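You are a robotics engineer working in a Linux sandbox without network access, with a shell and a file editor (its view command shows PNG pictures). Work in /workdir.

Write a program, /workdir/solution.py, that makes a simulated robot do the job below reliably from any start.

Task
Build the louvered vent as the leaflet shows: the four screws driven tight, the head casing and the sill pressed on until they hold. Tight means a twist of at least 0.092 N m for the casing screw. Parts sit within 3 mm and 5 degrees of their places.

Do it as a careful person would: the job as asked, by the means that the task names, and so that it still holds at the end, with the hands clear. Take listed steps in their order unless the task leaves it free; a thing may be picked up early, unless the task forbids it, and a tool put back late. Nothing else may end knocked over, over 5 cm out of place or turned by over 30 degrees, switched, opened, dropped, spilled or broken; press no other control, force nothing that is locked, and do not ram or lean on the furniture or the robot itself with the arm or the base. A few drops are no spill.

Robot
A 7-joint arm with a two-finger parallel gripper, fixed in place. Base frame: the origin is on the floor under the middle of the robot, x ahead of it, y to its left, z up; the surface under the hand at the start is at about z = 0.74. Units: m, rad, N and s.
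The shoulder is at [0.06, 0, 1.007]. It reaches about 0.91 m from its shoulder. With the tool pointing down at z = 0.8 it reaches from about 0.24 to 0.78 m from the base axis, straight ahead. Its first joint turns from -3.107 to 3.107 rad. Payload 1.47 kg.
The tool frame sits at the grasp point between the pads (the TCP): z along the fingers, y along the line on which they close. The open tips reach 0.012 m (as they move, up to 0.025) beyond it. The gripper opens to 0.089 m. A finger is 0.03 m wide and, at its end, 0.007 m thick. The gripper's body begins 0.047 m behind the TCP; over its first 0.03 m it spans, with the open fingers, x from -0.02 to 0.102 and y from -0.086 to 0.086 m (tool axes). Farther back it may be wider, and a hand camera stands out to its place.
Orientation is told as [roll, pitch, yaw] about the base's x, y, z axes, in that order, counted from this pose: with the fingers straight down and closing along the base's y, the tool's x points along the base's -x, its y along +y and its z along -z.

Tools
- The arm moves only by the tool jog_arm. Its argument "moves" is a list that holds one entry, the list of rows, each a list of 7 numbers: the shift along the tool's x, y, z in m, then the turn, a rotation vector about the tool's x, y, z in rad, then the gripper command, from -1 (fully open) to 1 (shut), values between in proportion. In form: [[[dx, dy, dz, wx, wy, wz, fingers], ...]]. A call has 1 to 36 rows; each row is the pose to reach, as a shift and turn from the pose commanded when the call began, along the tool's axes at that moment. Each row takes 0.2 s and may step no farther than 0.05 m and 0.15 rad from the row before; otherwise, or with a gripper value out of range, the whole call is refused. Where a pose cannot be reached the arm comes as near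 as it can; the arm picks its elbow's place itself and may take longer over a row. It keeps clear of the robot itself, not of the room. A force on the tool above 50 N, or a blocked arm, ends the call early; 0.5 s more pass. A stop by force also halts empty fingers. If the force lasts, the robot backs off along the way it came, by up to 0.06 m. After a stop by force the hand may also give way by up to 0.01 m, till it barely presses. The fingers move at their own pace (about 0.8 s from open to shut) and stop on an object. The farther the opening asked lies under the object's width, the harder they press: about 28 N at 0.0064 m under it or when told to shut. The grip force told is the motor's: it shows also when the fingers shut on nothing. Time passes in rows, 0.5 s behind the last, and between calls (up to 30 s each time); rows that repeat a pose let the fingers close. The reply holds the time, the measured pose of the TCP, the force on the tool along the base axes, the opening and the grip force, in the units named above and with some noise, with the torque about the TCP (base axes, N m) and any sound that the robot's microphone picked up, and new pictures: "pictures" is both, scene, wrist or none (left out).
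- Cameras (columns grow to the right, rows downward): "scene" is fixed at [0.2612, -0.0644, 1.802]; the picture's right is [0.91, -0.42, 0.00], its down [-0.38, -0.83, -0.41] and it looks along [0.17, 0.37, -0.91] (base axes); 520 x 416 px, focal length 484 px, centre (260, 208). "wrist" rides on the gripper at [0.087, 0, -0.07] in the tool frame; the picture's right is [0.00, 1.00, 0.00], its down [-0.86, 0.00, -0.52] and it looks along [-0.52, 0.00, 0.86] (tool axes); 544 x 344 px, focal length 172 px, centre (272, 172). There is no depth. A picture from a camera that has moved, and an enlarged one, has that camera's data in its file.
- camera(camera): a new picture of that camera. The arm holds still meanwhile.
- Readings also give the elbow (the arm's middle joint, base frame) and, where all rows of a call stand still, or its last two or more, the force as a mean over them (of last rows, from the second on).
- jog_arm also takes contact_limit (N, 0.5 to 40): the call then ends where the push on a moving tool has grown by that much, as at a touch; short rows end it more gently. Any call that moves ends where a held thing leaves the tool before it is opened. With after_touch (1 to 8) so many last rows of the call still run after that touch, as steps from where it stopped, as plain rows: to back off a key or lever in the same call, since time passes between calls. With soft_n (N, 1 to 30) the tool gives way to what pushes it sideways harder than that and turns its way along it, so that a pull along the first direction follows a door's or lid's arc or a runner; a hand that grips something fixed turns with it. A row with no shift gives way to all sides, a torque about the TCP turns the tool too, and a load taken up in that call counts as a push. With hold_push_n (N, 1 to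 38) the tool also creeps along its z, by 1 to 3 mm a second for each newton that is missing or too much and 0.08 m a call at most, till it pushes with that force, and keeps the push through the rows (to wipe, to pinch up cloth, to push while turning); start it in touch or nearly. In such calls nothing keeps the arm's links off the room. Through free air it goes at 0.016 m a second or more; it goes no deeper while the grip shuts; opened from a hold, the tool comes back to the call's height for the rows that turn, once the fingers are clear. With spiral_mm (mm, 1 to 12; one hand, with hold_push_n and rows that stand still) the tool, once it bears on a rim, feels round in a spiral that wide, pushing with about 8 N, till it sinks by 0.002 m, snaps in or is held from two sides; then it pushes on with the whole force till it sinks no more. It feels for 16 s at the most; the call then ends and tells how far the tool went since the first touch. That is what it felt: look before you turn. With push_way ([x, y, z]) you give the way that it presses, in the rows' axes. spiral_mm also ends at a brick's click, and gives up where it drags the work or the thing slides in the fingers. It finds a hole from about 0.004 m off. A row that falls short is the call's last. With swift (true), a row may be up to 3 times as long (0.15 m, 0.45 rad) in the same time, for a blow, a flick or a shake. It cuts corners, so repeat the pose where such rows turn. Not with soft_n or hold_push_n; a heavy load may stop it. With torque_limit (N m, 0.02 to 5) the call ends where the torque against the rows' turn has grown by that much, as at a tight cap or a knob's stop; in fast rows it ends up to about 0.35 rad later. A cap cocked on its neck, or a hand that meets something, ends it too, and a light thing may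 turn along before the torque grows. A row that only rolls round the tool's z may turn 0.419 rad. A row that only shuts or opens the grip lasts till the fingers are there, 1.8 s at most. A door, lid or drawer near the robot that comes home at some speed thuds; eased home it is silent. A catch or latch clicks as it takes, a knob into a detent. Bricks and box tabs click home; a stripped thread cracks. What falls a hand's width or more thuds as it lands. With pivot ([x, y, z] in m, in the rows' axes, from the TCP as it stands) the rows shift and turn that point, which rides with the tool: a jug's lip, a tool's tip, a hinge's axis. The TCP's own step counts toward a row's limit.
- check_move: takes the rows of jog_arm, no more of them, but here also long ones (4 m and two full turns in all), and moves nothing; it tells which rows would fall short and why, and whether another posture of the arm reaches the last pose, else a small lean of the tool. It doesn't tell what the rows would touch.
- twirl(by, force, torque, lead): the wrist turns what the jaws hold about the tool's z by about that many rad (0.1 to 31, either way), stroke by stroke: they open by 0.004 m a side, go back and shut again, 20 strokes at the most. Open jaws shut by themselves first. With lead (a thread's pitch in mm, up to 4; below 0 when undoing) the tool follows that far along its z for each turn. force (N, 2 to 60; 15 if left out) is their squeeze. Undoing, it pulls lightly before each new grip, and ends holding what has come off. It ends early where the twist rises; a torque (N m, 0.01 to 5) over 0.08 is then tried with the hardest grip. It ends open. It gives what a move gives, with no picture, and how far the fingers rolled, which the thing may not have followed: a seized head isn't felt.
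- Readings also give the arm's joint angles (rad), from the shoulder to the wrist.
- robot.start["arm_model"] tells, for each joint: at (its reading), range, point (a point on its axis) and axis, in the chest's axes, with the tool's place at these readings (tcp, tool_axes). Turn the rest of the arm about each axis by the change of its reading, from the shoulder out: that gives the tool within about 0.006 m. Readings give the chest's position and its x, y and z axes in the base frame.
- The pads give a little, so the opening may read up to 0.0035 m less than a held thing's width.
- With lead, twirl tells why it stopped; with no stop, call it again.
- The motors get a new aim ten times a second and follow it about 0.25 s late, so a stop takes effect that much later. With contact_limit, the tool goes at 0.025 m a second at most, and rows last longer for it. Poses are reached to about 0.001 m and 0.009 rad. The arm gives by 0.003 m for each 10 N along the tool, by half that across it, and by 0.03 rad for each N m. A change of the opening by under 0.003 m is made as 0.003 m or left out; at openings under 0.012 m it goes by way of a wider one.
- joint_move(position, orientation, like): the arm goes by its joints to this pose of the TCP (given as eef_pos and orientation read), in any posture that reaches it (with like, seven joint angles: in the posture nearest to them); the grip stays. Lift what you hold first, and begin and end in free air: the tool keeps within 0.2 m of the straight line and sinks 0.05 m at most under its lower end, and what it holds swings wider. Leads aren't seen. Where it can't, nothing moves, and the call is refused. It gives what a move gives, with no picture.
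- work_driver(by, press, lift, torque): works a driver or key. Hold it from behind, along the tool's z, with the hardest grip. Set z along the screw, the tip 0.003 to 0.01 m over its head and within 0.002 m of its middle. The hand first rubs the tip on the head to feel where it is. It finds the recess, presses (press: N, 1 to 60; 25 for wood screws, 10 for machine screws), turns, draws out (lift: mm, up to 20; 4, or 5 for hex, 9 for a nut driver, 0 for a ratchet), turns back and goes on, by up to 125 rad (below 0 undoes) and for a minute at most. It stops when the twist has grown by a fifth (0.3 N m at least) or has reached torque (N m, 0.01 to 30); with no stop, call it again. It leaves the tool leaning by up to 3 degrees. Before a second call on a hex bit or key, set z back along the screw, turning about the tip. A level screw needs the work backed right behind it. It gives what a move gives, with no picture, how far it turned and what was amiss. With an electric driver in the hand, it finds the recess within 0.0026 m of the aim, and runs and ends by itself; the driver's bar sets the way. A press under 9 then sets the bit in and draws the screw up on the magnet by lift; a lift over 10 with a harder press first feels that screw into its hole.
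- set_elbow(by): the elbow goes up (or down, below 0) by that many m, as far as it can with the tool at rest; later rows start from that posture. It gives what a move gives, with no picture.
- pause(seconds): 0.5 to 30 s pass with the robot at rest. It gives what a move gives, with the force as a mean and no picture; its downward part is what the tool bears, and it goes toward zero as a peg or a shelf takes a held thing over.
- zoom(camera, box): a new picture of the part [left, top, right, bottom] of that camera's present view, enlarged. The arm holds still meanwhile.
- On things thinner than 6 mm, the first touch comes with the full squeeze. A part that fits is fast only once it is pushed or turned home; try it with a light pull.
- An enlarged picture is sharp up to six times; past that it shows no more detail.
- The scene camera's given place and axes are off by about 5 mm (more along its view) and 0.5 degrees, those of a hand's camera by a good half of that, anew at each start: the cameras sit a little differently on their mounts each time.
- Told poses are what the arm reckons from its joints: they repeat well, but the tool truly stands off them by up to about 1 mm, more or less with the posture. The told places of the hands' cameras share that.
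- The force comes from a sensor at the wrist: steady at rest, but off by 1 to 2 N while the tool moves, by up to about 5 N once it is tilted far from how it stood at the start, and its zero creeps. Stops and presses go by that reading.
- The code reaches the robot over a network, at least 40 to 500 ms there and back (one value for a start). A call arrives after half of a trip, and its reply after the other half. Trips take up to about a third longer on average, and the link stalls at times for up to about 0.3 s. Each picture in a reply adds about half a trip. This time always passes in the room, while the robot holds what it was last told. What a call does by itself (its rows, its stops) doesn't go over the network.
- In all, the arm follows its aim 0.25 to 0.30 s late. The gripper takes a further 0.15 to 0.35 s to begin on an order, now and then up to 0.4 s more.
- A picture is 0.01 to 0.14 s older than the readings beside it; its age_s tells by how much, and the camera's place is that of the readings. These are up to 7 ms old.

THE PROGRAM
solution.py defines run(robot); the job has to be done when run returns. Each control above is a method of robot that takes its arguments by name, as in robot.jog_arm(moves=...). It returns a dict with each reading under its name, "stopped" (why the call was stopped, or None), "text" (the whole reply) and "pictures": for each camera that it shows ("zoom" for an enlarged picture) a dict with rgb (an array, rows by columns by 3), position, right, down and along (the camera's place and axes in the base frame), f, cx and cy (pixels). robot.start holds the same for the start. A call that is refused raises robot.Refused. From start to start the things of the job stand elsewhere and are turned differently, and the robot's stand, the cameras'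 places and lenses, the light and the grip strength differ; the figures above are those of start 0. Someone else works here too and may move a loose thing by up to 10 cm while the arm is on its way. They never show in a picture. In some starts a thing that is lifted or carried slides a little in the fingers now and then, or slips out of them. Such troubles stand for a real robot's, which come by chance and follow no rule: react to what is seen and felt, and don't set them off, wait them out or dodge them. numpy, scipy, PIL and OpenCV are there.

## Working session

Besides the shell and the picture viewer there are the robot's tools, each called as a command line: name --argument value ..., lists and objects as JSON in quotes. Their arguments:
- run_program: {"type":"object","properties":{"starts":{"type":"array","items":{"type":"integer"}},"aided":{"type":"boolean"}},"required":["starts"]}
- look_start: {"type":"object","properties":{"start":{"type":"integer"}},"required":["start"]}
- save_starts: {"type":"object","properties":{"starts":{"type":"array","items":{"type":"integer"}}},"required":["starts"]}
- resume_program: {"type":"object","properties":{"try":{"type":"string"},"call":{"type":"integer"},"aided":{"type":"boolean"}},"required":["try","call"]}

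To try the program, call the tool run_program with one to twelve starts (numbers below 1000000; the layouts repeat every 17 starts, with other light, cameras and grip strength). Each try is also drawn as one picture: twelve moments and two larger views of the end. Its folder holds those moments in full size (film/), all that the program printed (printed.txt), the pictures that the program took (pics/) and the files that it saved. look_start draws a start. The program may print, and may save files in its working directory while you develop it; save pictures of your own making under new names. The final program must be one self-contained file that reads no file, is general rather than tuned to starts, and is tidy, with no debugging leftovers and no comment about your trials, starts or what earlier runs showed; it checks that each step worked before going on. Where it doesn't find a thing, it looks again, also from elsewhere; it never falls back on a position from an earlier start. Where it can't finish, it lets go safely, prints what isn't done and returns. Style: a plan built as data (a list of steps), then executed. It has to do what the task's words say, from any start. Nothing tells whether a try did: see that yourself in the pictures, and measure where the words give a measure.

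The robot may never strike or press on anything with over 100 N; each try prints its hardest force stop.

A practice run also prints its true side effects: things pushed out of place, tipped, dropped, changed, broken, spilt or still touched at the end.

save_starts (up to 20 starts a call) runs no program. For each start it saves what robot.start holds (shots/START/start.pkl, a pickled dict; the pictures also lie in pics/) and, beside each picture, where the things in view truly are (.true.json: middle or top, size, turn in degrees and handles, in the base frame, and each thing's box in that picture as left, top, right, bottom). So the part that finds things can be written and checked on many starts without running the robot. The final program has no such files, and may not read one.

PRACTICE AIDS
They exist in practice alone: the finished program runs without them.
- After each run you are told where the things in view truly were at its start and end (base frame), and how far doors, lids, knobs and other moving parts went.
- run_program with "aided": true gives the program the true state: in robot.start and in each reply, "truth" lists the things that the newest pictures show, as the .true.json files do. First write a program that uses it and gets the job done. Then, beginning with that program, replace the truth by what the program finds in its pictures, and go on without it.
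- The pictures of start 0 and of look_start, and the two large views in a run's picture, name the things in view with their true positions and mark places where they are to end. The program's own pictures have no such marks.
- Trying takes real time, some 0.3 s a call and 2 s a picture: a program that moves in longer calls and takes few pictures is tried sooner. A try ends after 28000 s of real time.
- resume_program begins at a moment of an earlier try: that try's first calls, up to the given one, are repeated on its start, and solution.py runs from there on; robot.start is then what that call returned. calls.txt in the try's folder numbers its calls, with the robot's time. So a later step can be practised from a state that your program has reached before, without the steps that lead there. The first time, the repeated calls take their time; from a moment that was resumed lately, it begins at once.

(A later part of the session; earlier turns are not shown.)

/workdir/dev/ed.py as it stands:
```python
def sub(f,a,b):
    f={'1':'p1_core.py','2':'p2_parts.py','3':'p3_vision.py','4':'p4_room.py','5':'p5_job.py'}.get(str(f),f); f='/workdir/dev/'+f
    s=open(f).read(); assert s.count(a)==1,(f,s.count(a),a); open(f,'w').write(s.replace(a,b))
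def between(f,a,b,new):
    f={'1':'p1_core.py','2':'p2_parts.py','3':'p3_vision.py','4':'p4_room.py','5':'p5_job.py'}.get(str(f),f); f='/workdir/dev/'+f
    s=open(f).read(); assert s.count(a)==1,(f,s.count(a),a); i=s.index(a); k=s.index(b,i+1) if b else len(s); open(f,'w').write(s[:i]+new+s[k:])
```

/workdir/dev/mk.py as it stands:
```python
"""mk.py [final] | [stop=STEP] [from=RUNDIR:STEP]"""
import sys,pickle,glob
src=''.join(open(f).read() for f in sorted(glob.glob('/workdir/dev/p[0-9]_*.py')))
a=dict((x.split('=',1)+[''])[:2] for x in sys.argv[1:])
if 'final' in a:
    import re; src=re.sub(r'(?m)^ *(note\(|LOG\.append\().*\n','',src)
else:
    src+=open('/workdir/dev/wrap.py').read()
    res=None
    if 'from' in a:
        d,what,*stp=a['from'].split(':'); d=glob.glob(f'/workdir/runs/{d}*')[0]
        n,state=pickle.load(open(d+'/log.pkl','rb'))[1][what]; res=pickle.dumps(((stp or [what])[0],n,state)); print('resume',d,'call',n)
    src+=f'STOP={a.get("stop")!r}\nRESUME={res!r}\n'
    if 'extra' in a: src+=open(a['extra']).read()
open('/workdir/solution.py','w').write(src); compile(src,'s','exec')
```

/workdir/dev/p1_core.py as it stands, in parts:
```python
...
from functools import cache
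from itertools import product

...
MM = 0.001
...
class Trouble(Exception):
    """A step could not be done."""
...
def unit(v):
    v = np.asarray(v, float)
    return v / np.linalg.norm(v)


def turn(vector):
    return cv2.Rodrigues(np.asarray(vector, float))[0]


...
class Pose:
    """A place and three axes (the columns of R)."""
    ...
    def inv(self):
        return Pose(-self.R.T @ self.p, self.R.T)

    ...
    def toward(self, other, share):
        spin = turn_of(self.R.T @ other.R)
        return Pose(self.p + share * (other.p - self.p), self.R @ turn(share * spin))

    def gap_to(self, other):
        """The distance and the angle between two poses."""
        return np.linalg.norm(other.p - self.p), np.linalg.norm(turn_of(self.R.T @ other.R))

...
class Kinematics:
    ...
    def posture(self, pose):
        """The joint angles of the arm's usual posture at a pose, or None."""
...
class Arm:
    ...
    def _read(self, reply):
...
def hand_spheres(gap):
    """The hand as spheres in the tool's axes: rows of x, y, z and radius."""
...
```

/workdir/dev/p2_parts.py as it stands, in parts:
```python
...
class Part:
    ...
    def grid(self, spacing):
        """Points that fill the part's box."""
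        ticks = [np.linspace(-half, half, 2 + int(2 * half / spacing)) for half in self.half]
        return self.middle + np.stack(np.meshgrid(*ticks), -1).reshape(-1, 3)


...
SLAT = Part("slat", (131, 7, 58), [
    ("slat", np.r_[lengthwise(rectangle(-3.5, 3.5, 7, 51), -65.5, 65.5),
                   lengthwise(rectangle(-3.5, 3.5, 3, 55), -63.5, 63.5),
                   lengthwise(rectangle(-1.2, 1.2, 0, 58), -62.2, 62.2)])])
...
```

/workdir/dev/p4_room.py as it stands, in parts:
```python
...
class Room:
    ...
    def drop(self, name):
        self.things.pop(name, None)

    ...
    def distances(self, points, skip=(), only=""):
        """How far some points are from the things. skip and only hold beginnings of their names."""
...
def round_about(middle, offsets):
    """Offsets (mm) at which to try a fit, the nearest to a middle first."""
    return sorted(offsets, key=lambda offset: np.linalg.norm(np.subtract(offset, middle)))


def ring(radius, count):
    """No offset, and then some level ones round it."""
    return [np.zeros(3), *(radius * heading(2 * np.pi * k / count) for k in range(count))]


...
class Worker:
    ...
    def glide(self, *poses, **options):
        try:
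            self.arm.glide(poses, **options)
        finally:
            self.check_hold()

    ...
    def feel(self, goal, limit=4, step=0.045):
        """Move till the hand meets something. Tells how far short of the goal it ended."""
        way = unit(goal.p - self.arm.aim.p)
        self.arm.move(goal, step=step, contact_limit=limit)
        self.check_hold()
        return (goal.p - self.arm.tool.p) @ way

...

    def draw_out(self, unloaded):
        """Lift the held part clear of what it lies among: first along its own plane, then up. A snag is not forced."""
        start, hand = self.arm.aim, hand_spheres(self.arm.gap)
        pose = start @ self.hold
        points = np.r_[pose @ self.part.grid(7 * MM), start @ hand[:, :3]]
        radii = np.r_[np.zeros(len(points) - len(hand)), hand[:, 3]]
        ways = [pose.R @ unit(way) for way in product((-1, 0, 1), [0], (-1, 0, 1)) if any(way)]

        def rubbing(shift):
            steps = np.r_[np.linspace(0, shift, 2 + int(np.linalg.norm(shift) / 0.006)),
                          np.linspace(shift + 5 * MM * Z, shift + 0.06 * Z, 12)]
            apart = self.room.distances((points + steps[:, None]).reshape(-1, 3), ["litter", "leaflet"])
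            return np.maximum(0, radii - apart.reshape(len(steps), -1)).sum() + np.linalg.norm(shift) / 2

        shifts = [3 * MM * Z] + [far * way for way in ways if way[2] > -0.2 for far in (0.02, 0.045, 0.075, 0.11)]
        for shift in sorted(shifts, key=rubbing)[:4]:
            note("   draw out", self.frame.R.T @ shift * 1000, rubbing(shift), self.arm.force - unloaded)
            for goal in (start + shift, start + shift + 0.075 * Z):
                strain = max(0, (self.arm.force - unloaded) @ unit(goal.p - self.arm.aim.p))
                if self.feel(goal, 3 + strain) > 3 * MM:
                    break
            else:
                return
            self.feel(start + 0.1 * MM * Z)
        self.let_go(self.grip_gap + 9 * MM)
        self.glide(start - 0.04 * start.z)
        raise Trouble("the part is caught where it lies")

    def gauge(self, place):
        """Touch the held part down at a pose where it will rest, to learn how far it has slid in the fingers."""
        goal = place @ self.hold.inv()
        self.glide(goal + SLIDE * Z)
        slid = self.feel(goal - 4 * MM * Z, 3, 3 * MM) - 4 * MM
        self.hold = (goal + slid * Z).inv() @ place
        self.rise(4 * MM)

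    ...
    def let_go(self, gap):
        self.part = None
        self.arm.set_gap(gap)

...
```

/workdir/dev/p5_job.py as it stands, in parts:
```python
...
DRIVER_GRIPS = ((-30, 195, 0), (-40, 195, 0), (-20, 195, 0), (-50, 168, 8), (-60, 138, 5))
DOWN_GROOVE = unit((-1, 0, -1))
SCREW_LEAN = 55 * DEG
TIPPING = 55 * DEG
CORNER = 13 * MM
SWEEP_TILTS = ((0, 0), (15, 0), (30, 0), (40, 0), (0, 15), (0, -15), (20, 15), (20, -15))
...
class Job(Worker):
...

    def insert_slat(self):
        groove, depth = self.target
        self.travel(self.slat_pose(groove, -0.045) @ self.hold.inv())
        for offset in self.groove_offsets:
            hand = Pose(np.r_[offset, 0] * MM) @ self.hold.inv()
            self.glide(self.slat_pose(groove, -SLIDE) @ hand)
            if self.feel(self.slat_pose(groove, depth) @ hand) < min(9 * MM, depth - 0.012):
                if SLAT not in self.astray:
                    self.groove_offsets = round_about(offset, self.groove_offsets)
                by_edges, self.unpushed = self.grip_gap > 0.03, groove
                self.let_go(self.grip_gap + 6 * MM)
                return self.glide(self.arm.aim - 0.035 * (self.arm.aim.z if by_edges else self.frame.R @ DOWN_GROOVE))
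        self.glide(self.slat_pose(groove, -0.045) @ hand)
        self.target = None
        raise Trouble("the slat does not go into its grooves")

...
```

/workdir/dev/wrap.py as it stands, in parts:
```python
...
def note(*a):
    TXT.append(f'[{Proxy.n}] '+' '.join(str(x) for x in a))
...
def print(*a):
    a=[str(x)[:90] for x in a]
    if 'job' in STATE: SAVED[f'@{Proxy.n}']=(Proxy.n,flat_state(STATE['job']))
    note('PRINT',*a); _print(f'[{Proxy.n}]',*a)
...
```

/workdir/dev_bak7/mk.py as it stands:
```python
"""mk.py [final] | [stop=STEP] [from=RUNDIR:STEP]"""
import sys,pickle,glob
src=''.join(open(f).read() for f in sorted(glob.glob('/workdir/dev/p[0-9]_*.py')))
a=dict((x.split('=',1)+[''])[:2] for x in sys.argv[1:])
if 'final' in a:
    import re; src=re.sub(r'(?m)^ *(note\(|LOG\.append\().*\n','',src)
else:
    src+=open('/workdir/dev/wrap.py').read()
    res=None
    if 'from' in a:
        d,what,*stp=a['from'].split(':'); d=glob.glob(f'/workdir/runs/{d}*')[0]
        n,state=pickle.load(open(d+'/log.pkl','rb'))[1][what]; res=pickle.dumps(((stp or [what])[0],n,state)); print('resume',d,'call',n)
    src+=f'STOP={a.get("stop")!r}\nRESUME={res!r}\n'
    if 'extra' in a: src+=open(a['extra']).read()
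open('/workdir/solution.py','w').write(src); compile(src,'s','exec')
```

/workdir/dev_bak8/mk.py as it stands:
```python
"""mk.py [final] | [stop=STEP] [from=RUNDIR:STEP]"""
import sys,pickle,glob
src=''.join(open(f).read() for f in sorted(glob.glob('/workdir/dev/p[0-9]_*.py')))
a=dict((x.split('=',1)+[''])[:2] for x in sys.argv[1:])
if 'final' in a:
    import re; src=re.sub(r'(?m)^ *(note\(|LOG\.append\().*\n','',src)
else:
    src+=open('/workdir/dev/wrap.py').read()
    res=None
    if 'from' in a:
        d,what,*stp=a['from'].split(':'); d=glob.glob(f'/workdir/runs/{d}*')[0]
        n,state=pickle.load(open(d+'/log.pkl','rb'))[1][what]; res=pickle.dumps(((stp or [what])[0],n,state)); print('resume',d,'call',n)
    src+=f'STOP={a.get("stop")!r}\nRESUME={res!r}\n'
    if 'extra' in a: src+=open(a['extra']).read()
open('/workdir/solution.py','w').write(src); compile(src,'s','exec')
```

```bash
cd /workdir/dev && grep -n "round_about" p*.py; grep -n "^class Arm" -A150 p1_core.py | cut -d- -f2- | sed -n 1,150p; grep -n "^class Pose" -A62 p1_core.py | cut -d- -f2-
```

```text
p4_room.py:130:def round_about(middle, offsets):
p5_job.py:62:        self.groove_offsets = round_about((0, 0.4), product((0, 2.5, -2.5, 5, -5), (0.4, 1.9, -1.1, 3.4)))
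p5_job.py:546:                    self.groove_offsets = round_about(offset, self.groove_offsets)
167:class Arm:
    """Moves the tool by poses in the base frame."""

    OPEN = 0.089

    def __init__(self, robot):
        self.robot = robot
        self.model = Kinematics(robot.start)
        self.fingers, self.sounds = -1.0, []
        self._read(robot.start)
        self.aim, self.readings = self.tool, 1

    def _read(self, reply):
        self.reply = reply
        R = Rotation.from_euler("xyz", reply["orientation"]).as_matrix() @ TOOL_DOWN
        self.tool = Pose(reply["eef_pos"], R)
        self.q = np.array(reply["joint angles"])
        self.force = np.array(reply["force"])
        self.moment = np.array(reply["moment"])
        self.gap = reply["finger_gap"]
        self.sounds += [line for line in reply.get("text", "").splitlines() if line.startswith("heard")]

    def _jog(self, poses, **options):
        """One call. Rows count from the commanded pose, which is tracked in self.aim."""
        rows = []
        for pose in poses:
            step = self.aim.inv() @ pose
            rows.append([*map(float, step.p), *map(float, turn_of(step.R)), self.fingers])
        before = self.aim
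        self._read(self.robot.jog_arm(moves=[rows], **options))
        distance, angle = self.tool.gap_to(poses[-1])
        yielding = "hold_push_n" in options or "soft_n" in options
        if self.reply["stopped"] and not yielding and "contact_limit" in options:
            way = poses[-1].p - before.p
            share = (self.tool.p - before.p) @ way / max(way @ way, 1e-12)
            self.aim = before.toward(poses[-1], np.clip(share, 0, 1))
            self.readings = min(self.readings, 4)
        elif self.reply["stopped"] or yielding or distance > 0.008 or angle > 0.06:
            self.aim, self.readings = self.tool, 1
        else:
            self.aim = poses[-1]
        return self.reply["stopped"]

    def follow(self, poses, step=0.045, spin=0.14, hold=0, **options):
        """Go through the poses on straight lines. Tells why the arm was stopped, or None."""
        rows, last = [], self.aim
        for pose in poses:
            distance, angle = last.gap_to(pose)
            count = max(1, int(np.ceil(max(distance / step, angle / spin) - 1e-6)))
            rows += [last.toward(pose, (k + 1) / count) for k in range(count)]
            last = pose
        rows += [last] * hold
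        while rows:
            count, spun = 1, 0.0
            while count < min(36, len(rows)) and spun < 2.5:
                spun += rows[count - 1].gap_to(rows[count])[1]
                count += 1
            stopped = self._jog(rows[:count], **options)
            if stopped or self.aim.gap_to(rows[count - 1])[0] > 1e-4:
                return stopped or "fell short"
            rows = rows[count:]
        return None

    def move(self, pose, **options):
        return self.follow([pose], **options)

    def glide(self, poses, **options):
        """A move through free air, whose end also refines the tracked command."""
        stopped = self.follow(poses, **options)
        if stopped:
            raise Trouble(f"the arm was stopped on its way: {stopped}")
        self.readings = min(self.readings + 1, 8)
        self.aim = self.aim.toward(self.tool, 1 / self.readings)

    def unwinding(self):
        """The postures by which the arm regains its usual one; none if it has not drifted from it."""
        usual = self.model.posture(self.aim)
        if usual is None or np.abs(self.q - usual).max() < 0.6:
            return []
        return np.linspace(self.q, usual, 12)

    def unwind(self):
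        orientation = Rotation.from_matrix(self.aim.R @ TOOL_DOWN).as_euler("xyz")
        with suppress(self.robot.Refused):
            self._read(self.robot.joint_move(position=self.aim.p.tolist(), orientation=orientation.tolist(),
                                             like=self.model.posture(self.aim).tolist()))
            self.aim, self.readings = self.tool, 1

    def set_gap(self, gap):
        self.fingers = float(np.clip(1 - 2 * gap / self.OPEN, -1, 1))
        self._jog([self.aim])
        return self.gap

    def heard(self, sound):
        """Whether a sound was heard since self.sounds was last cleared."""
        return any(sound in line for line in self.sounds)

    def bear_down(self, force, rows, **options):
        self.move(self.aim, hold=rows, hold_push_n=force, push_way=(self.aim.R.T @ -Z).tolist(), **options)

    def ease_off(self, height, **options):
        """Rise from a push, in which the command lay deeper than the tool."""
        self.move(self.aim + height * Z, **options)
        self.aim, self.readings = self.tool, 1

    def raised(self, pose, height):
        """A pose lifted to a height, and drawn in toward the shoulder as far as the reach demands."""
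        inward = unit((self.model.shoulder - pose.p) * (1, 1, 0))
        for draw in np.arange(0, 0.2, 0.02):
            raised = pose + max(0, height - pose.p[2]) * Z + draw * inward
            if raised.gap_to(pose)[0] < 1e-6 or self.model.ease(self.model.posture(raised)) > 0.05:
                return raised
        return pose + max(0, height - pose.p[2]) * Z

    def routes(self, start, goal, height, level):
        """The ways from above one pose to above another: by the joints, or straight with the load kept level."""
        first, last = self.raised(start, height), self.raised(goal, height)
        q0, q1 = self.model.posture(first), self.model.posture(last)
        if q0 is None or q1 is None:
            return
        if start is self.aim:
            q0[6] += 2 * np.pi * np.round((self.q[6] - q0[6]) / (2 * np.pi))
        distance = first.gap_to(last)[0]
        if not level:
            count = max(1, int(np.abs(q1 - q0).max() / 0.1), int(distance / 0.04))
            yield [first, *(self.model.forward(q0 + (q1 - q0) * k / count)[0] for k in range(1, count)), last]
            return
        change = last.R @ first.R.T
        tilt = turn_between(change[2], Z)
        nearest = Pose(R=change @ turn(-tilt)).yaw
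        for twist in (nearest, nearest - np.copysign(2 * np.pi, nearest)):
            count = max(1, int(np.hypot(twist, np.linalg.norm(tilt)) / 0.11), int(distance / 0.025))
            way = [Pose(first.p + share * (last.p - first.p), turn(share * twist * Z) @ turn(share * tilt) @ first.R)
                   for share in np.linspace(0, 1, count + 1)]
            postures = [q0] + [self.model.posture(pose) for pose in way[1:]]
            if all(self.model.ease(q) > 0 for q in postures[1:-1]) and np.abs(np.diff(postures, axis=0)).max() < 0.5:
                yield way


def finger_reach(gap):
    """How far the fingertips reach beyond the TCP."""
    return (25 - 13 * (gap / Arm.OPEN) ** 2.5) * MM


def hand_blocks(gap):
    """The corners of the two fingers and of the palm, in the tool's axes."""
    finger = np.array([(x * MM, gap / 2 + y * MM, finger_reach(gap) - back * MM)
                       for x in (-16, 16) for y, back in ((0, 0), (8, 0), (0, 60), (22, 60))])
    palm = np.array([(x, y, z) for x in (-28, 30) for y in (-75, 75) for z in (-45, -90)]) * MM
    return finger, finger * (1, -1, 1), palm
60:class Pose:
    """A place and three axes (the columns of R)."""

    def __init__(self, p=(0, 0, 0), R=np.eye(3)):
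        self.p, self.R = np.array(p, float), np.array(R, float)

    @staticmethod
    def flat(x, y, z, yaw):
        return Pose((x, y, z), turn(Z * yaw))

    def __matmul__(self, other):
        if isinstance(other, Pose):
            return Pose(self.p + self.R @ other.p, self.R @ other.R)
        return self.p + np.asarray(other, float) @ self.R.T

    def __add__(self, shift):
        return Pose(self.p + shift, self.R)

    def __sub__(self, shift):
        return Pose(self.p - shift, self.R)

    def inv(self):
        return Pose(-self.R.T @ self.p, self.R.T)

    def local(self, points):
        return (np.asarray(points, float) - self.p) @ self.R

    def toward(self, other, share):
        spin = turn_of(self.R.T @ other.R)
        return Pose(self.p + share * (other.p - self.p), self.R @ turn(share * spin))

    def gap_to(self, other):
        """The distance and the angle between two poses."""
        return np.linalg.norm(other.p - self.p), np.linalg.norm(turn_of(self.R.T @ other.R))

    x = property(lambda self: self.R[:, 0])
    y = property(lambda self: self.R[:, 1])
    z = property(lambda self: self.R[:, 2])
    yaw = property(lambda self: np.arctan2(self.R[1, 0], self.R[0, 0]))


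# ---------------------------------------------------------------- the arm

class Kinematics:
    """The arm's joints, as robot.start tells them."""

    def __init__(self, start):
        model = start["arm_model"]
        chest = Pose(start["chest position"], np.array(start["chest axes"]).T)
        self.at = np.array(model["at"])
        self.low, self.high = np.array(model["range"]).T
        self.points = chest @ np.array(model["point"])
        self.axes = np.array([chest.R @ unit(a) for a in model["axis"]])
        tool_axes = Rotation.from_matrix(np.array(model["tool_axes"]).T).as_matrix()
        self.tool = chest @ Pose(model["tcp"], tool_axes)
        self.shoulder = self.points[1]

    def outward(self, point):
        """The yaw of the way from the shoulder to a point."""
        return np.arctan2(point[1] - self.shoulder[1], point[0] - self.shoulder[0])

    def forward(self, q):
        """The tool's pose, and a point and the axis of each joint."""
```

```bash
cd /workdir/dev && cat > e_.py <<'EOF'
from ed import *
between(4,"    def draw_out(self, unloaded):","    def gauge(self, place):",'''    def ways_out(self):
        """Paths of the tool that draw the held part along its own plane, one end tipped up or not, and then up."""
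        start, pose = self.arm.aim, self.arm.aim @ self.hold
        body, paths = pose @ self.part.corners, [[start + 3 * MM * Z]]
        for way in [pose.R @ unit(way) for way in product((-1, 0, 1), [0], (-1, 0, 1)) if any(way)]:
            if way[2] > -0.2:
                paths += [[start + far * way] for far in (0.02, 0.045, 0.075, 0.11)]
            if abs(way[2]) < 0.4:
                heel = Pose(body[np.argmin(body @ (way + 0.1 * Z))])
                for tip in (turn(angle * unit(np.cross(way, Z))) for angle in (0.3, 0.55)):
                    tipped = heel @ Pose(2 * MM * Z, tip) @ heel.inv() @ start
                    paths += [[tipped, tipped + far * tip @ way] for far in (0.03, 0.07)]
        paths = [[start, *path, path[-1] + 0.075 * Z] for path in paths]
        return [path for path in paths if all(self.arm.model.posture(pose) is not None for pose in path[1:])]

    def draw_out(self, unloaded):
        """Lift the held part clear of what it lies among. A snag is not forced."""
        hand = hand_spheres(self.arm.gap)
        points = np.r_[self.hold @ self.part.grid(7 * MM), hand[:, :3]]
        radii = np.r_[np.zeros(len(points) - len(hand)), hand[:, 3]]

        def rubbing(path):
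            total = 0.0
            for first, last in pairwise(path):
                distance, angle = first.gap_to(last)
                for share in np.linspace(1, 0, 1 + int((distance + angle / 20) / 0.006), endpoint=False):
                    apart = self.room.distances(first.toward(last, share) @ points, ["litter", "leaflet"])
                    total += np.maximum(0, radii - apart).sum()
                total += distance / 2 + angle / 10
            return total

        start = self.arm.aim
        for path in sorted(self.ways_out(), key=rubbing)[:5]:
            note("   draw out", [(self.frame.R.T @ (p.p - start.p) * 1000, round(start.gap_to(p)[1], 2)) for p in path[1:]], rubbing(path), self.arm.force - unloaded)
            for index, goal in enumerate(path[1:]):
                strain = max(0, (self.arm.force - unloaded) @ unit(goal.p - self.arm.aim.p))
                if self.feel(goal, 3 + strain) > 3 * MM:
                    for back in path[index::-1]:
                        self.feel(back + 0.1 * MM * Z)
                    break
            else:
                return
        self.let_go(self.grip_gap + 9 * MM)
        self.glide(self.arm.aim - 0.04 * self.arm.aim.z)
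        raise Trouble("the part is caught where it lies")

''')
sub(1,"from itertools import product","from itertools import pairwise, product")
sub(4,'''    """Offsets (mm) at which to try a fit, the nearest to a middle first."""
    return sorted(offsets, key=lambda offset: np.linalg.norm(np.subtract(offset, middle)))
''','''    """Offsets (mm) along and across a part at which to try a fit, the likeliest beside a middle first."""
    return sorted(offsets, key=lambda offset: np.abs(np.subtract(offset, middle)) @ (0.55, 1))
''')
sub(5,"""    def insert_slat(self):
        groove, depth = self.target
""","""    def insert_slat(self):
        \"\"\"Feel the held slat into its grooves. Each miss may turn it in the fingers, so only a few are risked.\"\"\"
        groove, depth = self.target
""")
sub(5,"for offset in self.groove_offsets:","for offset in self.groove_offsets[:7]:")
sub(5,"product((0, 2.5, -2.5, 5, -5), (0.4, 1.9, -1.1, 3.4))","product((0, -2.5, 2.5, -5, 5), (0.4, 1.9, -1.1, 3.4))")
EOF
python3 e_.py; sed -n '/def draw_out/,/def gauge/p' p4_room.py | tail -5; cat ed.py; python3 - <<'EOF'
import numpy as np
from itertools import product
ra=lambda m,o:sorted(o,key=lambda offset: np.abs(np.subtract(offset, m)) @ (0.55, 1))
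o=ra((0,0.4),product((0, -2.5, 2.5, -5, 5), (0.4, 1.9, -1.1, 3.4))); print(o[:7])
for m in ((-2.5,.4),(0,1.9),(5,.4),(0,-1.1)): print(m,ra(m,o)[:7])
EOF
```

```text
        self.let_go(self.grip_gap + 9 * MM)
        self.glide(self.arm.aim - 0.04 * self.arm.aim.z)
        raise Trouble("the part is caught where it lies")

    def gauge(self, place):
def sub(f,a,b):
    f={'1':'p1_core.py','2':'p2_parts.py','3':'p3_vision.py','4':'p4_room.py','5':'p5_job.py'}.get(str(f),f); f='/workdir/dev/'+f
    s=open(f).read(); assert s.count(a)==1,(f,s.count(a),a); open(f,'w').write(s.replace(a,b))
def between(f,a,b,new):
    f={'1':'p1_core.py','2':'p2_parts.py','3':'p3_vision.py','4':'p4_room.py','5':'p5_job.py'}.get(str(f),f); f='/workdir/dev/'+f
    s=open(f).read(); assert s.count(a)==1,(f,s.count(a),a); i=s.index(a); k=s.index(b,i+1) if b else len(s); open(f,'w').write(s[:i]+new+s[k:])
[(0, 0.4), (-2.5, 0.4), (2.5, 0.4), (0, 1.9), (0, -1.1), (-5, 0.4), (5, 0.4)]
(-2.5, 0.4) [(-2.5, 0.4), (0, 0.4), (-5, 0.4), (-2.5, 1.9), (-2.5, -1.1), (2.5, 0.4), (0, 1.9)]
(0, 1.9) [(0, 1.9), (-2.5, 1.9), (2.5, 1.9), (0, 0.4), (0, 3.4), (-5, 1.9), (5, 1.9)]
(5, 0.4) [(5, 0.4), (2.5, 0.4), (5, 1.9), (5, -1.1), (0, 0.4), (2.5, 1.9), (2.5, -1.1)]
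(0, -1.1) [(0, -1.1), (-2.5, -1.1), (2.5, -1.1), (0, 0.4), (-5, -1.1), (5, -1.1), (-2.5, 0.4)]
```

```bash
cd /workdir/dev && cat > e_.py <<'EOF'
from ed import *
between(4,"def round_about(","def ring(","")
sub(5,"""        self.groove_offsets = round_about((0, 0.4), product((0, -2.5, 2.5, -5, 5), (0.4, 1.9, -1.1, 3.4)))
""","""        self.groove_shift = 0.4 * MM
""")
sub(5,"""        for offset in self.groove_offsets[:7]:
            hand = Pose(np.r_[offset, 0] * MM) @ self.hold.inv()
""","""        for offset in GROOVE_PROBES + self.groove_shift * Y:
            hand = Pose(offset) @ self.hold.inv()
""")
sub(5,"""                    self.groove_offsets = round_about(offset, self.groove_offsets)
""","""                    self.groove_shift = np.clip(offset[1], -1.1 * MM, 1.9 * MM)
""")
sub(5,"""DOWN_GROOVE = unit((-1, 0, -1))
""","""DOWN_GROOVE = unit((-1, 0, -1))
# Offsets, in a slat's axes, at which it is tried in its grooves.
GROOVE_PROBES = np.array([(0, 0, 0), (0, 1.5, 0), (-2.5, 0, 0), (2.5, 0, 0), (0, -1.5, 0), (-5, 0, 0), (5, 0, 0)]) * MM
""")
sub('wrap.py',"EXTRA={","EXTRA={'groove_shift':0.0004,")
EOF
python3 e_.py; cat > x111.py <<'EOF'

_co=carry_out
def carry_out(job,step):
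    if not STATE.get('fixed'):
        STATE['fixed']=1; job.arm._read(STATE['robot'].start); job.arm.aim,job.arm.readings=job.arm.tool,1; job.arm.fingers=1-2*job.arm.gap/job.arm.OPEN
        job.room.drop(f"slat {job.slots.pop(0)}"); job.astray[SLAT]=job.frame@(0.06,0,0)
    return _co(job,step)
EOF
python3 mk.py "from=092_start111:slat 5" "stop=slat 7" extra=x111.py
```

```text
resume /workdir/runs/092_start111 call 121
```

resume_program --try "091_start111" --call 210

```text
start 111: the program ran to its end; ended at 1115 s after 260 calls; force stops 0; side effects: none; picture: runs/095_start111/film.png
truly, at the start (base frame, m): louver slat middle [0.378, 0.15, 0.774], turned 0.0 degrees; louver slat middle [0.406, 0.15, 0.774], turned 0.0 degrees; louver slat middle [0.434, 0.15, 0.774], turned 0.0 degrees; louver slat middle [0.462, 0.15, 0.774], turned 0.0 degrees; louver slat middle [0.49, 0.15, 0.774], turned 0.0 degrees; louver slat middle [0.518, 0.15, 0.774], turned 0.0 degrees; louver slat middle [0.546, 0.15, 0.774], turned 0.0 degrees; louver slat middle [0.574, 0.15, 0.774], turned 0.0 degrees; louver slat middle [0.602, 0.15, 0.774], turned 0.0 degrees; side casing middle [0.346, -0.115, 0.746], turned -91.0 degrees; side casing middle [0.409, -0.129, 0.746], turned -87.0 degrees; head casing middle [0.43, -0.404, 0.755], turned -90.0 degrees; dark sill middle [0.402, -0.501, 0.753], turned 92.0 degrees; casing screw middle [0.348, -0.312, 0.743], turned -171.0 degrees; electric cross screwdriver middle [0.618, -0.418, 0.899], turned -88.0 degrees; way bar (green end pushed in: it drives in; red: o middle [0.613, -0.418, 0.848], slid to 0.005 (shut -0.005, open 0.005)
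truly, at the end (base frame, m): louver slat middle [0.378, 0.15, 0.774], turned 0.0 degrees; louver slat middle [0.406, 0.15, 0.774], turned 0.0 degrees; louver slat middle [0.434, 0.15, 0.774], turned 0.0 degrees; louver slat middle [0.555, -0.177, 0.767], turned -90.0 degrees; louver slat middle [0.555, -0.261, 0.767], turned -90.0 degrees; louver slat middle [0.556, -0.149, 0.767], turned -90.0 degrees; louver slat middle [0.555, -0.121, 0.767], turned -90.0 degrees; louver slat middle [0.555, -0.093, 0.767], turned -90.0 degrees; louver slat middle [0.555, -0.065, 0.767], turned -90.0 degrees; side casing middle [0.346, -0.115, 0.746], turned -91.0 degrees; side casing middle [0.409, -0.129, 0.746], turned -87.0 degrees; head casing middle [0.43, -0.404, 0.755], turned -90.0 degrees; dark sill middle [0.402, -0.501, 0.753], turned 92.0 degrees; casing screw middle [0.549, -0.46, 0.743], turned -164.0 degrees; casing screw middle [0.348, -0.312, 0.743], turned -171.0 degrees; casing screw middle [0.396, -0.338, 0.743], turned -70.0 degrees
truly, parts that move: way bar (green end pushed in: it drives in; red: o slides from -5 (shut) to 5 (open) mm: 5 at the start, 5 to 5 on the way, 5 at the end
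[151] slat 5: the part is caught where it lies
[186] slat 5: the part is caught where it lies
[200] slat 5: no way to take or shift the slat
[236] slat 5: the part is caught where it lies
[268] slat 5: the part is caught where it lies
[283] slat 5: no way to take or shift the slat
[320] slat 5: the part is caught where it lies
[381] exit
```

```bash
cd /workdir && sed 's/jog_arm {.*} stop: stopped in//; s/ q \[.*//; s/array(//g' runs/095_start111/log.txt | grep -v "^ \[\|FITS" | cut -c1-175 | head -130
```

```text
[121] == slat 5 t 467.1
[124]    UNWIND [-0.3  0.  -0.8  2.4  1.3  1.1 -2.4] [-0.8  0.  -0.3  2.4  1.3  1.1 -2.3] took 1.8999999999999773
[131]    UNWIND [ 1.   0.9 -1.1  1.6 -0.2  1.3  1.9] [ 0.3  0.6 -0.   1.6 -0.8  1.6  2.3] took 2.5
[135]    SURVEY slat 1.0869357489458564 0.9350140116983473 [55.4 -2.1  3.9] [[ 0.9 -0.   0.5]
[135]    GRIP 0.525 0.067 [-0.3  0.2 -0.9] [-6.2 21.4 29. ] (8, 0.024)
[138]    feel short -0.7 tcp [49.6  1.  24.7]
[139]    shut slat True 58.0 tool z [-30.  16. -94.]
[139]    draw out [([19.3,  5.3, -0.2]), np.float64(0.0)), ([19.3,  5.3, 74.8]), np.float64(0.0))] 0.14260498096026503 [-0.3  0.1  2.8]
[140]      row 1: touch [] F [-0.3, 0.1, 1.1] M [-0.06, -0.01, 0.02] gap 0.058 z 0.7662
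[140]    feel short 14.2 tcp [55.9  2.1 26. ]
[141]    feel short 0.7 tcp [50.6  2.3 26. ]
[141]    draw out [([-8.8, -2.4, 18.8]), np.float64(0.3)), ([19. ,  5.2, 27.4]), np.float64(0.3)), ([ 19. ,   5.2, 102.4]), np.float64(0.3))] 0.19061821920218758 [0.3 0.3 2.6]
[142]      row 3: touch [] F [0.4, -0.8, -0.6] M [0.0, 0.11, 0.05] gap 0.058 z 0.7719
[142]    feel short 14.3 tcp [48.9 -1.1 31.7]
[143]    feel short 1.0 tcp [51.4  0.5 27. ]
[143]    draw out [([-8.6,  4.9, 18.3]), np.float64(0.3)), ([ 49.4, -28.3,  39.1]), np.float64(0.3)), ([ 49.4, -28.3, 114.1]), np.float64(0.3))] 0.21871342689809167 [-0.4  0.4
[144]      row 2: touch [] F [0.3, -1.4, -1.8] M [0.02, 0.05, 0.08] gap 0.058 z 0.7709
[144]    feel short 15.2 tcp [48.5  2.3 30.7]
[145]    feel short 0.8 tcp [51.4  0.9 27.1]
[145]    draw out [([-8.6,  4.9, 18.3]), np.float64(0.3)), ([16.2, -9.3, 27.2]), np.float64(0.3)), ([ 16.2,  -9.3, 102.2]), np.float64(0.3))] 0.2454834662097377 [-0.4  0.2  0.
[146]      row 2: touch [] F [0.6, -0.8, -1.4] M [-0.04, 0.0, 0.03] gap 0.058 z 0.7704
[146]    feel short 15.8 tcp [48.7  1.8 30.2]
[147]    feel short 0.5 tcp [51.8  0.7 27. ]
[147]    draw out [([17.4, -9.9,  0. ]), np.float64(0.0)), ([17.4, -9.9, 75. ]), np.float64(0.0))] 0.38864231602556504 [ 0.1  0.3 -0.2]
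[148]      row 1: touch [] F [1.3, 0.5, -1.1] M [-0.02, 0.04, 0.03] gap 0.058 z 0.7672
[148]    feel short 14.7 tcp [54.9 -1.  27. ]
[149]    feel short 0.3 tcp [50.   0.5 26.6]
[151] PRINT slat 5: the part is caught where it lies
[162]    UNWIND [ 0.9  0.8 -0.8  1.6 -0.4  1.4  2.1] [ 0.3  0.6 -0.   1.6 -0.8  1.6  2.3] took 2.0
[167]    SURVEY slat 1.0713382179273345 0.8456191230282558 [56.5 -1.7  4.2] [[-0.9 -0.  -0.5]
[167]    GRIP 0.325 0.067 [-0. -0. -1.] [ 0. 18. 29.] (8, 0.024)
[171]      row 1: touch [] F [0.2, 0.0, -0.4] M [-0.03, 0.05, 0.02] gap 0.0668 z 0.7638
[171]    feel short 1.4 tcp [57.  -1.  23.6]
[172]    shut slat True 57.6 tool z [  -1.   -2. -100.]
[172]    draw out [([19.3,  5.1, -0.3]), np.float64(0.0)), ([19.3,  5.1, 74.7]), np.float64(0.0))] 0.139905264632185 [-0.1 -0.2 -0.3]
[173]    feel short -0.4 tcp [76.5  3.4 24.1]
[174]      row 1: touch [] F [0.8, -0.1, -1.0] M [-0.07, 0.09, -0.01] gap 0.0576 z 0.7894
[174]    feel short 49.1 tcp [76.9  4.  49.2]
[175]      row 1: touch [] F [0.7, 0.3, 0.3] M [0.01, 0.08, 0.01] gap 0.0576 z 0.7644
[175]    feel short 0.8 tcp [75.6  3.7 24.2]
[176]    feel short 0.1 tcp [56.6 -1.1 24.6]
[176]    draw out [([-8.5, -2.3, 20.3]), np.float64(0.3)), ([19.3,  5.1, 28.7]), np.float64(0.3)), ([ 19.3,   5.1, 103.7]), np.float64(0.3))] 0.1481666829086766 [-0.3 -0.3 -0.
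[177]      row 2: touch [] F [0.2, -1.6, 1.3] M [0.01, 0.13, 0.09] gap 0.0576 z 0.7709
[177]    feel short 15.0 tcp [55.3 -2.4 30.7]
[178]      row 1: touch [] F [0.5, -0.8, 1.5] M [0.03, 0.11, 0.04] gap 0.0576 z 0.7692
[178]    feel short 5.4 tcp [55.4 -2.  29. ]
[178]    draw out [([-8.5,  4.9, 20.3]), np.float64(0.3)), ([ 49.3, -28.6,  41.1]), np.float64(0.3)), ([ 49.3, -28.6, 116.1]), np.float64(0.3))] 0.16983932035566632 [-0.1 -1.1
[179]      row 2: touch [] F [0.1, -0.7, 0.2] M [-0.02, 0.09, 0.04] gap 0.0576 z 0.7732
[179]    feel short 12.8 tcp [53.3 -0.6 33. ]
[180]    feel short 0.6 tcp [56.8 -0.9 24.4]
[180]    draw out [([-8.5,  4.9, 20.3]), np.float64(0.3)), ([16.2, -9.4, 29.2]), np.float64(0.3)), ([ 16.2,  -9.4, 104.2]), np.float64(0.3))] 0.18568832946141273 [-0.1  0.2  0
[181]      row 3: touch [] F [0.7, -1.5, -0.9] M [0.0, 0.08, 0.02] gap 0.0576 z 0.775
[181]    feel short 10.7 tcp [53.1  0.8 34.8]
[182]    feel short 0.3 tcp [58.  -1.8 24.7]
[182]    draw out [([-19.4,  -5.2,  32.9]), np.float64(0.55)), ([38.7, 10.3, 68.7]), np.float64(0.55)), ([ 38.7,  10.3, 143.7]), np.float64(0.55))] 0.31461742094296785 [0.3 0.
[183]      row 2: touch [] F [0.3, -0.6, 0.1] M [-0.01, 0.14, 0.03] gap 0.0576 z 0.7694
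[183]    feel short 33.0 tcp [55.6 -3.3 29.2]
[184]    feel short 0.8 tcp [57.3 -1.6 25. ]
[186] PRINT slat 5: the part is caught where it lies
[196]    UNWIND [ 0.8  0.7 -0.7  1.6 -0.5  1.4  2.1] [ 0.3  0.6 -0.   1.6 -0.8  1.6  2.3] took 1.900000000000091
[200]    SURVEY slat 1.1036767114055501 0.9174990258623581 [57.8 -1.5  3.9] [[ 0.9 -0.   0.5]
[200] PRINT slat 5: no way to take or shift the slat
[204]    UNWIND [-0.4  0.  -0.7  2.5  1.3  1.1 -2.4] [-0.4  0.  -0.7  2.4  1.3  1.1 -2.4] took 1.7999999999999545
[212]    UNWIND [ 1.2  1.4 -1.7  1.6  0.4  1.4  1.4] [ 0.3  0.5 -0.   1.5 -0.8  1.7  2.2] took 3.2000000000000455
[216]    SURVEY slat 1.1057504333759849 0.80865619654089 [57.8 -1.5  4. ] [[-0.9 -0.  -0.5]
[216]    GRIP 0.325 0.067 [-0. -0. -1.] [ 0. 18. 29.] (8, 0.024)
[219]    feel short -0.4 tcp [57.9 -1.3 21.7]
[220]    shut slat True 58.0 tool z [  -0.   -1. -100.]
[220]    draw out [([-8. , -2.2, 20.3]), np.float64(0.3)), ([19.7,  5.4, 28.9]), np.float64(0.3)), ([ 19.7,   5.4, 103.9]), np.float64(0.3))] 0.13127310101532152 [-0.2 -0.1  0
[221]      row 3: touch [] F [0.5, -0.3, 0.1] M [0.0, 0.07, 0.0] gap 0.058 z 0.7694
[221]    feel short 14.6 tcp [56.1 -1.5 29.2]
[222]    feel short -0.2 tcp [59.1 -0.7 22.5]
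[222]    draw out [([19.3,  5.3, -0.2]), np.float64(0.0)), ([19.3,  5.3, 74.8]), np.float64(0.0))] 0.1582910833581276 [-0.4 -0.3  0.9]
[223]    feel short -1.3 tcp [78.7  3.8 22.3]
[224]      row 1: touch [] F [0.4, 0.5, -1.7] M [-0.1, 0.06, -0.01] gap 0.058 z 0.7884
[224]    feel short 48.7 tcp [78.5  4.3 48.2]
[225]    feel short 0.3 tcp [78.7  4.6 22.3]
[226]    feel short 1.4 tcp [59.4 -1.2 22.4]
[226]    draw out [([-8. ,  4.5, 20.4]), np.float64(0.3)), ([17. , -9.6, 29.2]), np.float64(0.3)), ([ 17. ,  -9.6, 104.2]), np.float64(0.3))] 0.1588834373224789 [-0.4 -0.3  0.
[227]      row 3: touch [] F [1.4, -2.0, 0.4] M [0.02, 0.13, 0.0] gap 0.058 z 0.7828
[227]    feel short 0.6 tcp [52.2  3.4 42.6]
[228]      row 1: touch [] F [2.6, 0.0, -0.2] M [-0.01, 0.08, 0.07] gap 0.058 z 0.7875
[228]    feel short 12.1 tcp [66.  -3.5 47.3]
[229]    feel short 2.1 tcp [52.3  3.  42.9]
[230]      row 3: touch [] F [0.6, 0.1, 0.1] M [-0.03, 0.11, 0.01] gap 0.058 z 0.7626
[230]    feel short -0.1 tcp [59.1 -1.1 22.4]
[230]    draw out [([-8. ,  4.5, 20.4]), np.float64(0.3)), ([ 50.2, -28.5,  40.9]), np.float64(0.3)), ([ 50.2, -28.5, 115.9]), np.float64(0.3))] 0.16684393498972727 [0.1 0.  0
[231]      row 3: touch [] F [0.2, -1.2, -1.3] M [-0.01, 0.04, 0.03] gap 0.058 z 0.7777
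[231]    feel short 5.8 tcp [53.   2.2 37.5]
[232]    feel short -0.1 tcp [59.1 -0.9 22.4]
[232]    draw out [([-18.5,  -5.1,  33.1]), np.float64(0.55)), ([39.4, 10.8, 69.1]), np.float64(0.55)), ([ 39.4,  10.8, 144.1]), np.float64(0.55))] 0.24292790184095864 [-0.2  
[233]      row 2: touch [] F [0.1, -0.4, -0.4] M [-0.01, 0.0, 0.0] gap 0.058 z 0.7682
[233]    feel short 32.4 tcp [56.3 -0.6 28. ]
[234]    feel short 0.2 tcp [58.6  0.  23. ]
[236] PRINT slat 5: the part is caught where it lies
[246]    UNWIND [ 0.8  0.7 -0.7  1.6 -0.5  1.4  2.1] [ 0.3  0.6 -0.   1.6 -0.8  1.6  2.3] took 1.8999999999999773
[250]    SURVEY slat 1.1337897086747573 0.8495130578833585 [58.4 -0.1  3.9] [[ 0.9 -0.  -0.5]
[250]    GRIP 0.325 0.067 [ 0. -0. -1.] [ 0. 18. 29.] (8, 0.024)
[253]    feel short -0.2 tcp [58.2 -0.2 21.8]
[254]    shut slat True 58.0 tool z [   0.   -1. -100.]
[254]    draw out [([-8.3, -2.3, 20.2]), np.float64(0.3)), ([19.3,  5.4, 29.1]), np.float64(0.3)), ([ 19.3,   5.4, 104.1]), np.float64(0.3))] 0.12332624414799712 [0.  0.  0.4]
[255]      row 3: touch [] F [0.0, -1.1, -0.3] M [0.05, 0.02, 0.03] gap 0.058 z 0.7727
[255]    feel short 11.1 tcp [55.9 -1.3 32.5]
[256]    feel short -0.1 tcp [59.5  0.3 22.4]
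[256]    draw out [([-8.2,  4.6, 20.3]), np.float64(0.3)), ([ 50. , -28.2,  41.4]), np.float64(0.3)), ([ 50. , -28.2, 116.4]), np.float64(0.3))] 0.13641834644800163 [-0.3  0.2
[257]      row 3: touch [] F [0.4, -0.6, -0.5] M [-0.01, 0.06, 0.0] gap 0.058 z 0.7826
[257]    feel short 0.8 tcp [52.8  4.4 42.4]
[258]      row 1: touch [] F [1.9, 0.2, -0.8] M [-0.01, 0.06, 0.05] gap 0.058 z 0.7885
[258]    feel short 50.6 tcp [67.1 -3.2 48.3]
[259]    feel short 1.8 tcp [52.3  4.7 42.9]
[260]      row 3: touch [] F [0.3, -0.2, 0.2] M [0.03, 0.01, 0.0] gap 0.058 z 0.7719
[260]    feel short 11.2 tcp [53.5  2.9 31.7]
[260]    draw out [([-8.2,  4.6, 20.3]), np.float64(0.3)), ([16.7, -9.4, 29.4]), np.float64(0.3)), ([ 16.7,  -9.4, 104.4]), np.float64(0.3))] 0.13885220592208275 [-0.1  0.   0
[261]      row 2: touch [] F [-0.8, -1.1, 1.5] M [0.13, -0.04, 0.07] gap 0.058 z 0.7754
[261]    feel short 7.8 tcp [53.4  3.1 35.2]
[262]    feel short 1.7 tcp [58.1  1.7 23.4]
[262]    draw out [([19.3,  5.4,  0. ]), np.float64(0.0)), ([19.3,  5.4, 75. ]), np.float64(0.0))] 0.17131352792459859 [-0.3 -0.1  3.5]
[263]      row 1: touch [] F [0.5, 0.4, 2.5] M [0.17, -0.12, 0.02] gap 0.058 z 0.7636
[263]    feel short 7.1 tcp [70.4  5.3 23.4]
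[264]    feel short 1.8 tcp [60.   1.1 23.3]
[264]    draw out [([-18.9,  -5.3,  32.8]), np.float64(0.55)), ([38.5, 10.7, 69.5]), np.float64(0.55)), ([ 38.5,  10.7, 144.5]), np.float64(0.55))] 0.21412320869285967 [ 0.4 -
[265]      row 2: touch [] F [0.3, -0.7, 0.6] M [0.0, 0.09, 0.03] gap 0.058 z 0.7727
[265]    feel short 28.4 tcp [57.1 -0.8 32.5]
[266]    feel short -0.2 tcp [61.6  0.9 23.8]
[268] PRINT slat 5: the part is caught where it lies
[279]    UNWIND [ 0.9  0.8 -0.8  1.6 -0.4  1.4  2.1] [ 0.3  0.6 -0.   1.6 -0.8  1.6  2.3] took 2.0
[283]    SURVEY slat 1.1752477226601314 0.9647336157504156 [62.6  0.6  3.9] [[-0.9  0.   0.5]
[283] PRINT slat 5: no way to take or shift the slat
[287]    UNWIND [-0.4  0.  -0.7  2.4  1.3  1.1 -2.4] [-0.8  0.  -0.3  2.4  1.3  1.1 -2.4] took 1.7999999999999545
[294]    UNWIND [ 1.   0.9 -1.1  1.6 -0.2  1.3  1.9] [ 0.2  0.6  0.   1.6 -0.9  1.6  2.3] took 2.2999999999999545
```

```bash
cd /workdir && sed 's/jog_arm {.*} stop: stopped in//; s/ q \[.*//; s/array(//g; s/np.float64//g' runs/095_start111/log.txt | grep -v "^ \[\|FITS\|UNWIND" | cut -c1-175 | sed -n '/^\[320\]/,$p' | head -48
```

```text
[320] PRINT slat 5: the part is caught where it lies
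[334]    SURVEY slat 1.2105600822480727 0.9076331468612429 [65.8  0.6  3.8] [[ 0.9  0.   0.5]
[334]    GRIP 0.325 0.067 [ 0. -0. -1.] [ 0. 18. 29.] (8, 0.024)
[337]    feel short -0.1 tcp [65.8  1.1 21.7]
[338]    shut slat True 58.0 tool z [   1.    0. -100.]
[338]    draw out [([-8. ,  4.6, 20.3]), (0.3)), ([16.8, -9.7, 29.2]), (0.3)), ([ 16.8,  -9.7, 104.2]), (0.3))] 0.11073908932934966 [0.4 0.  1.2]
[339]    feel short -0.2 tcp [58.   5.4 42.4]
[340]      row 1: touch [] F [2.2, -0.9, -0.2] M [0.0, 0.08, 0.09] gap 0.058 z 0.7886
[340]    feel short 10.9 tcp [73.9 -3.  48.4]
[341]    feel short -0.9 tcp [57.2  5.6 41.6]
[342]    feel short 0.5 tcp [66.1  1.4 22.4]
[342]    draw out [([-18.8,  -5. ,  32.8]), (0.55)), ([ 5.9,  1.6, 48.5]), (0.55)), ([  5.9,   1.6, 123.5]), (0.55))] 0.1342154131664535 [ 0.2  0.  -0.3]
[343]      row 3: touch [] F [0.9, -1.5, 0.9] M [0.12, 0.09, 0.02] gap 0.058 z 0.7791
[343]    feel short 19.1 tcp [57.4 -1.4 38.9]
[344]    feel short 0.5 tcp [65.   1.3 22.2]
[344]    draw out [([-8.2, -2.2, 20.2]), (0.3)), ([19.5,  5.2, 29. ]), (0.3)), ([ 19.5,   5.2, 104. ]), (0.3))] 0.13939036334917265 [0.6 0.7 2. ]
[345]    feel short -0.3 tcp [57.7 -1.3 42.4]
[346]      row 1: touch [] F [-0.4, 1.0, -0.3] M [0.01, 0.06, -0.01] gap 0.058 z 0.7881
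[346]    feel short 9.9 tcp [76.1  3.2 47.9]
[347]    feel short 0.0 tcp [57.9 -2.4 41.6]
[348]      row 3: touch [] F [0.7, -0.2, -0.1] M [0.01, 0.1, 0.0] gap 0.058 z 0.7624
[348]    feel short 0.4 tcp [65.3  0.9 22.2]
[348]    draw out [([-18. ,  10.4,  33. ]), (0.55)), ([ 4.1, -2.4, 48.6]), (0.55)), ([  4.1,  -2.4, 123.6]), (0.55))] 0.14946426473553326 [0.5 0.1 0.1]
[349]      row 4: touch [] F [0.4, -1.1, 0.6] M [0.06, 0.05, -0.01] gap 0.058 z 0.7908
[349]    feel short 5.5 tcp [51.1  9.5 50.6]
[350]      row 4: touch [] F [0.1, -0.2, 0.6] M [-0.05, 0.05, 0.01] gap 0.058 z 0.7623
[350]    feel short 0.5 tcp [64.9  0.5 22.1]
[350]    draw out [([-18. ,  10.4,  33. ]), (0.55)), ([ 33.7, -19.5,  69.5]), (0.55)), ([ 33.7, -19.5, 144.5]), (0.55))] 0.15167010909109035 [-0.1  0.1  0.8]
[351]    feel short 1.0 tcp [49.1 10.3 54.6]
[352]    feel short -0.2 tcp [100.  -19.6  90.2]
[353]    feel short 0.9 tcp [100.6 -19.5 165.4]
[356]    feel short -0.8 tcp [125.8   0.5  65.8]
[363]      row 2: touch [] F [0.2, -0.6, 0.1] M [0.07, 0.02, 0.03] gap 0.0 z 0.813
[363]    feel short 6.0 tcp [144.4   4.7  72.8]
[364] == slat 6 t 1074.8
[368]    feel short -0.1 tcp [-291.5  -93.6   60.5]
[369]    shut slat True 6.8 tool z [-34.   0. -94.]
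[373]    feel short 0.5 tcp [74.  -7.9 73. ]
[380]      row 2: touch [] F [0.4, -0.7, 0.8] M [0.05, 0.01, 0.01] gap 0.0 z 0.8129
[380]    feel short 5.8 tcp [60.3  4.7 72.7]
[381] == slat 7 t 1114.6
[381] PRINT exit
```

```bash
cd /workdir/dev && cat > e_.py <<'EOF'
from ed import *
sub(4,"""    def ways_out(self):
""","""    def ways_out(self, start):
""")
sub(4,"""        start, pose = self.arm.aim, self.arm.aim @ self.hold
        body, paths""","""        pose = start @ self.hold
        body, paths""")
between(4,"""        start = self.arm.aim
        for path in sorted(self.ways_out()""","""        self.let_go(self.grip_gap + 9 * MM)""",'''        def fresh(path):
            return not any(np.all(np.less(pose.gap_to(snag), (6 * MM, 0.1))) for pose in path[1:] for snag in snags)

        trail, snags = [self.arm.aim], []
        while len(snags) < 8 and (paths := list(filter(fresh, self.ways_out(trail[-1])))):
            note("   draw out", [(self.frame.R.T @ (p.p - trail[-1].p) * 1000, round(trail[-1].gap_to(p)[1], 2)) for p in min(paths, key=rubbing)[1:]], self.arm.force - unloaded)
            for goal in min(paths, key=rubbing)[1:]:
                strain = max(0, (self.arm.force - unloaded) @ unit(goal.p - self.arm.aim.p))
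                if self.feel(goal, 3.5 + strain) > 3 * MM:
                    snags.append(goal)
                    self.feel(trail[-1] + 0.1 * MM * Z)
                    break
                trail.append(goal)
            else:
                return
        for back in trail[-2::-1]:
            self.feel(back)
''')
EOF
python3 e_.py;python3 mk.py "from=092_start111:slat 5" "stop=slat 6" extra=x111.py
```

```text
resume /workdir/runs/092_start111 call 121
```

resume_program --try "091_start111" --call 210

```text
start 111: the program ran to its end; ended at 957 s after 156 calls; force stops 0; side effects: none; picture: runs/096_start111/film.png
truly, at the start (base frame, m): louver slat middle [0.378, 0.15, 0.774], turned 0.0 degrees; louver slat middle [0.406, 0.15, 0.774], turned 0.0 degrees; louver slat middle [0.434, 0.15, 0.774], turned 0.0 degrees; louver slat middle [0.462, 0.15, 0.774], turned 0.0 degrees; louver slat middle [0.49, 0.15, 0.774], turned 0.0 degrees; louver slat middle [0.518, 0.15, 0.774], turned 0.0 degrees; louver slat middle [0.546, 0.15, 0.774], turned 0.0 degrees; louver slat middle [0.574, 0.15, 0.774], turned 0.0 degrees; louver slat middle [0.602, 0.15, 0.774], turned 0.0 degrees; side casing middle [0.346, -0.115, 0.746], turned -91.0 degrees; side casing middle [0.409, -0.129, 0.746], turned -87.0 degrees; head casing middle [0.43, -0.404, 0.755], turned -90.0 degrees; dark sill middle [0.402, -0.501, 0.753], turned 92.0 degrees; casing screw middle [0.348, -0.312, 0.743], turned -171.0 degrees; electric cross screwdriver middle [0.618, -0.418, 0.899], turned -88.0 degrees; way bar (green end pushed in: it drives in; red: o middle [0.613, -0.418, 0.848], slid to 0.005 (shut -0.005, open 0.005)
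truly, at the end (base frame, m): louver slat middle [0.378, 0.15, 0.774], turned 0.0 degrees; louver slat middle [0.406, 0.15, 0.774], turned 0.0 degrees; louver slat middle [0.434, 0.15, 0.774], turned 0.0 degrees; louver slat middle [0.462, 0.15, 0.774], turned 0.0 degrees; louver slat middle [0.556, -0.261, 0.767], turned -90.0 degrees; louver slat middle [0.556, -0.149, 0.767], turned -90.0 degrees; louver slat middle [0.555, -0.121, 0.767], turned -90.0 degrees; louver slat middle [0.556, -0.093, 0.767], turned -90.0 degrees; louver slat middle [0.555, -0.065, 0.767], turned -90.0 degrees; side casing middle [0.346, -0.115, 0.746], turned -91.0 degrees; side casing middle [0.409, -0.129, 0.746], turned -87.0 degrees; head casing middle [0.43, -0.404, 0.755], turned -90.0 degrees; dark sill middle [0.402, -0.501, 0.753], turned 92.0 degrees; casing screw middle [0.549, -0.46, 0.743], turned -164.0 degrees; casing screw middle [0.348, -0.312, 0.743], turned -171.0 degrees; casing screw middle [0.396, -0.338, 0.743], turned -70.0 degrees
truly, parts that move: way bar (green end pushed in: it drives in; red: o slides from -5 (shut) to 5 (open) mm: 5 at the start, 5 to 5 on the way, 5 at the end
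[160] slat 5: the part is caught where it lies
[179] slat 5: the fingers missed the slat
[192] slat 5: no way to take or shift the slat
[235] slat 5: the part is caught where it lies
[277] exit
```

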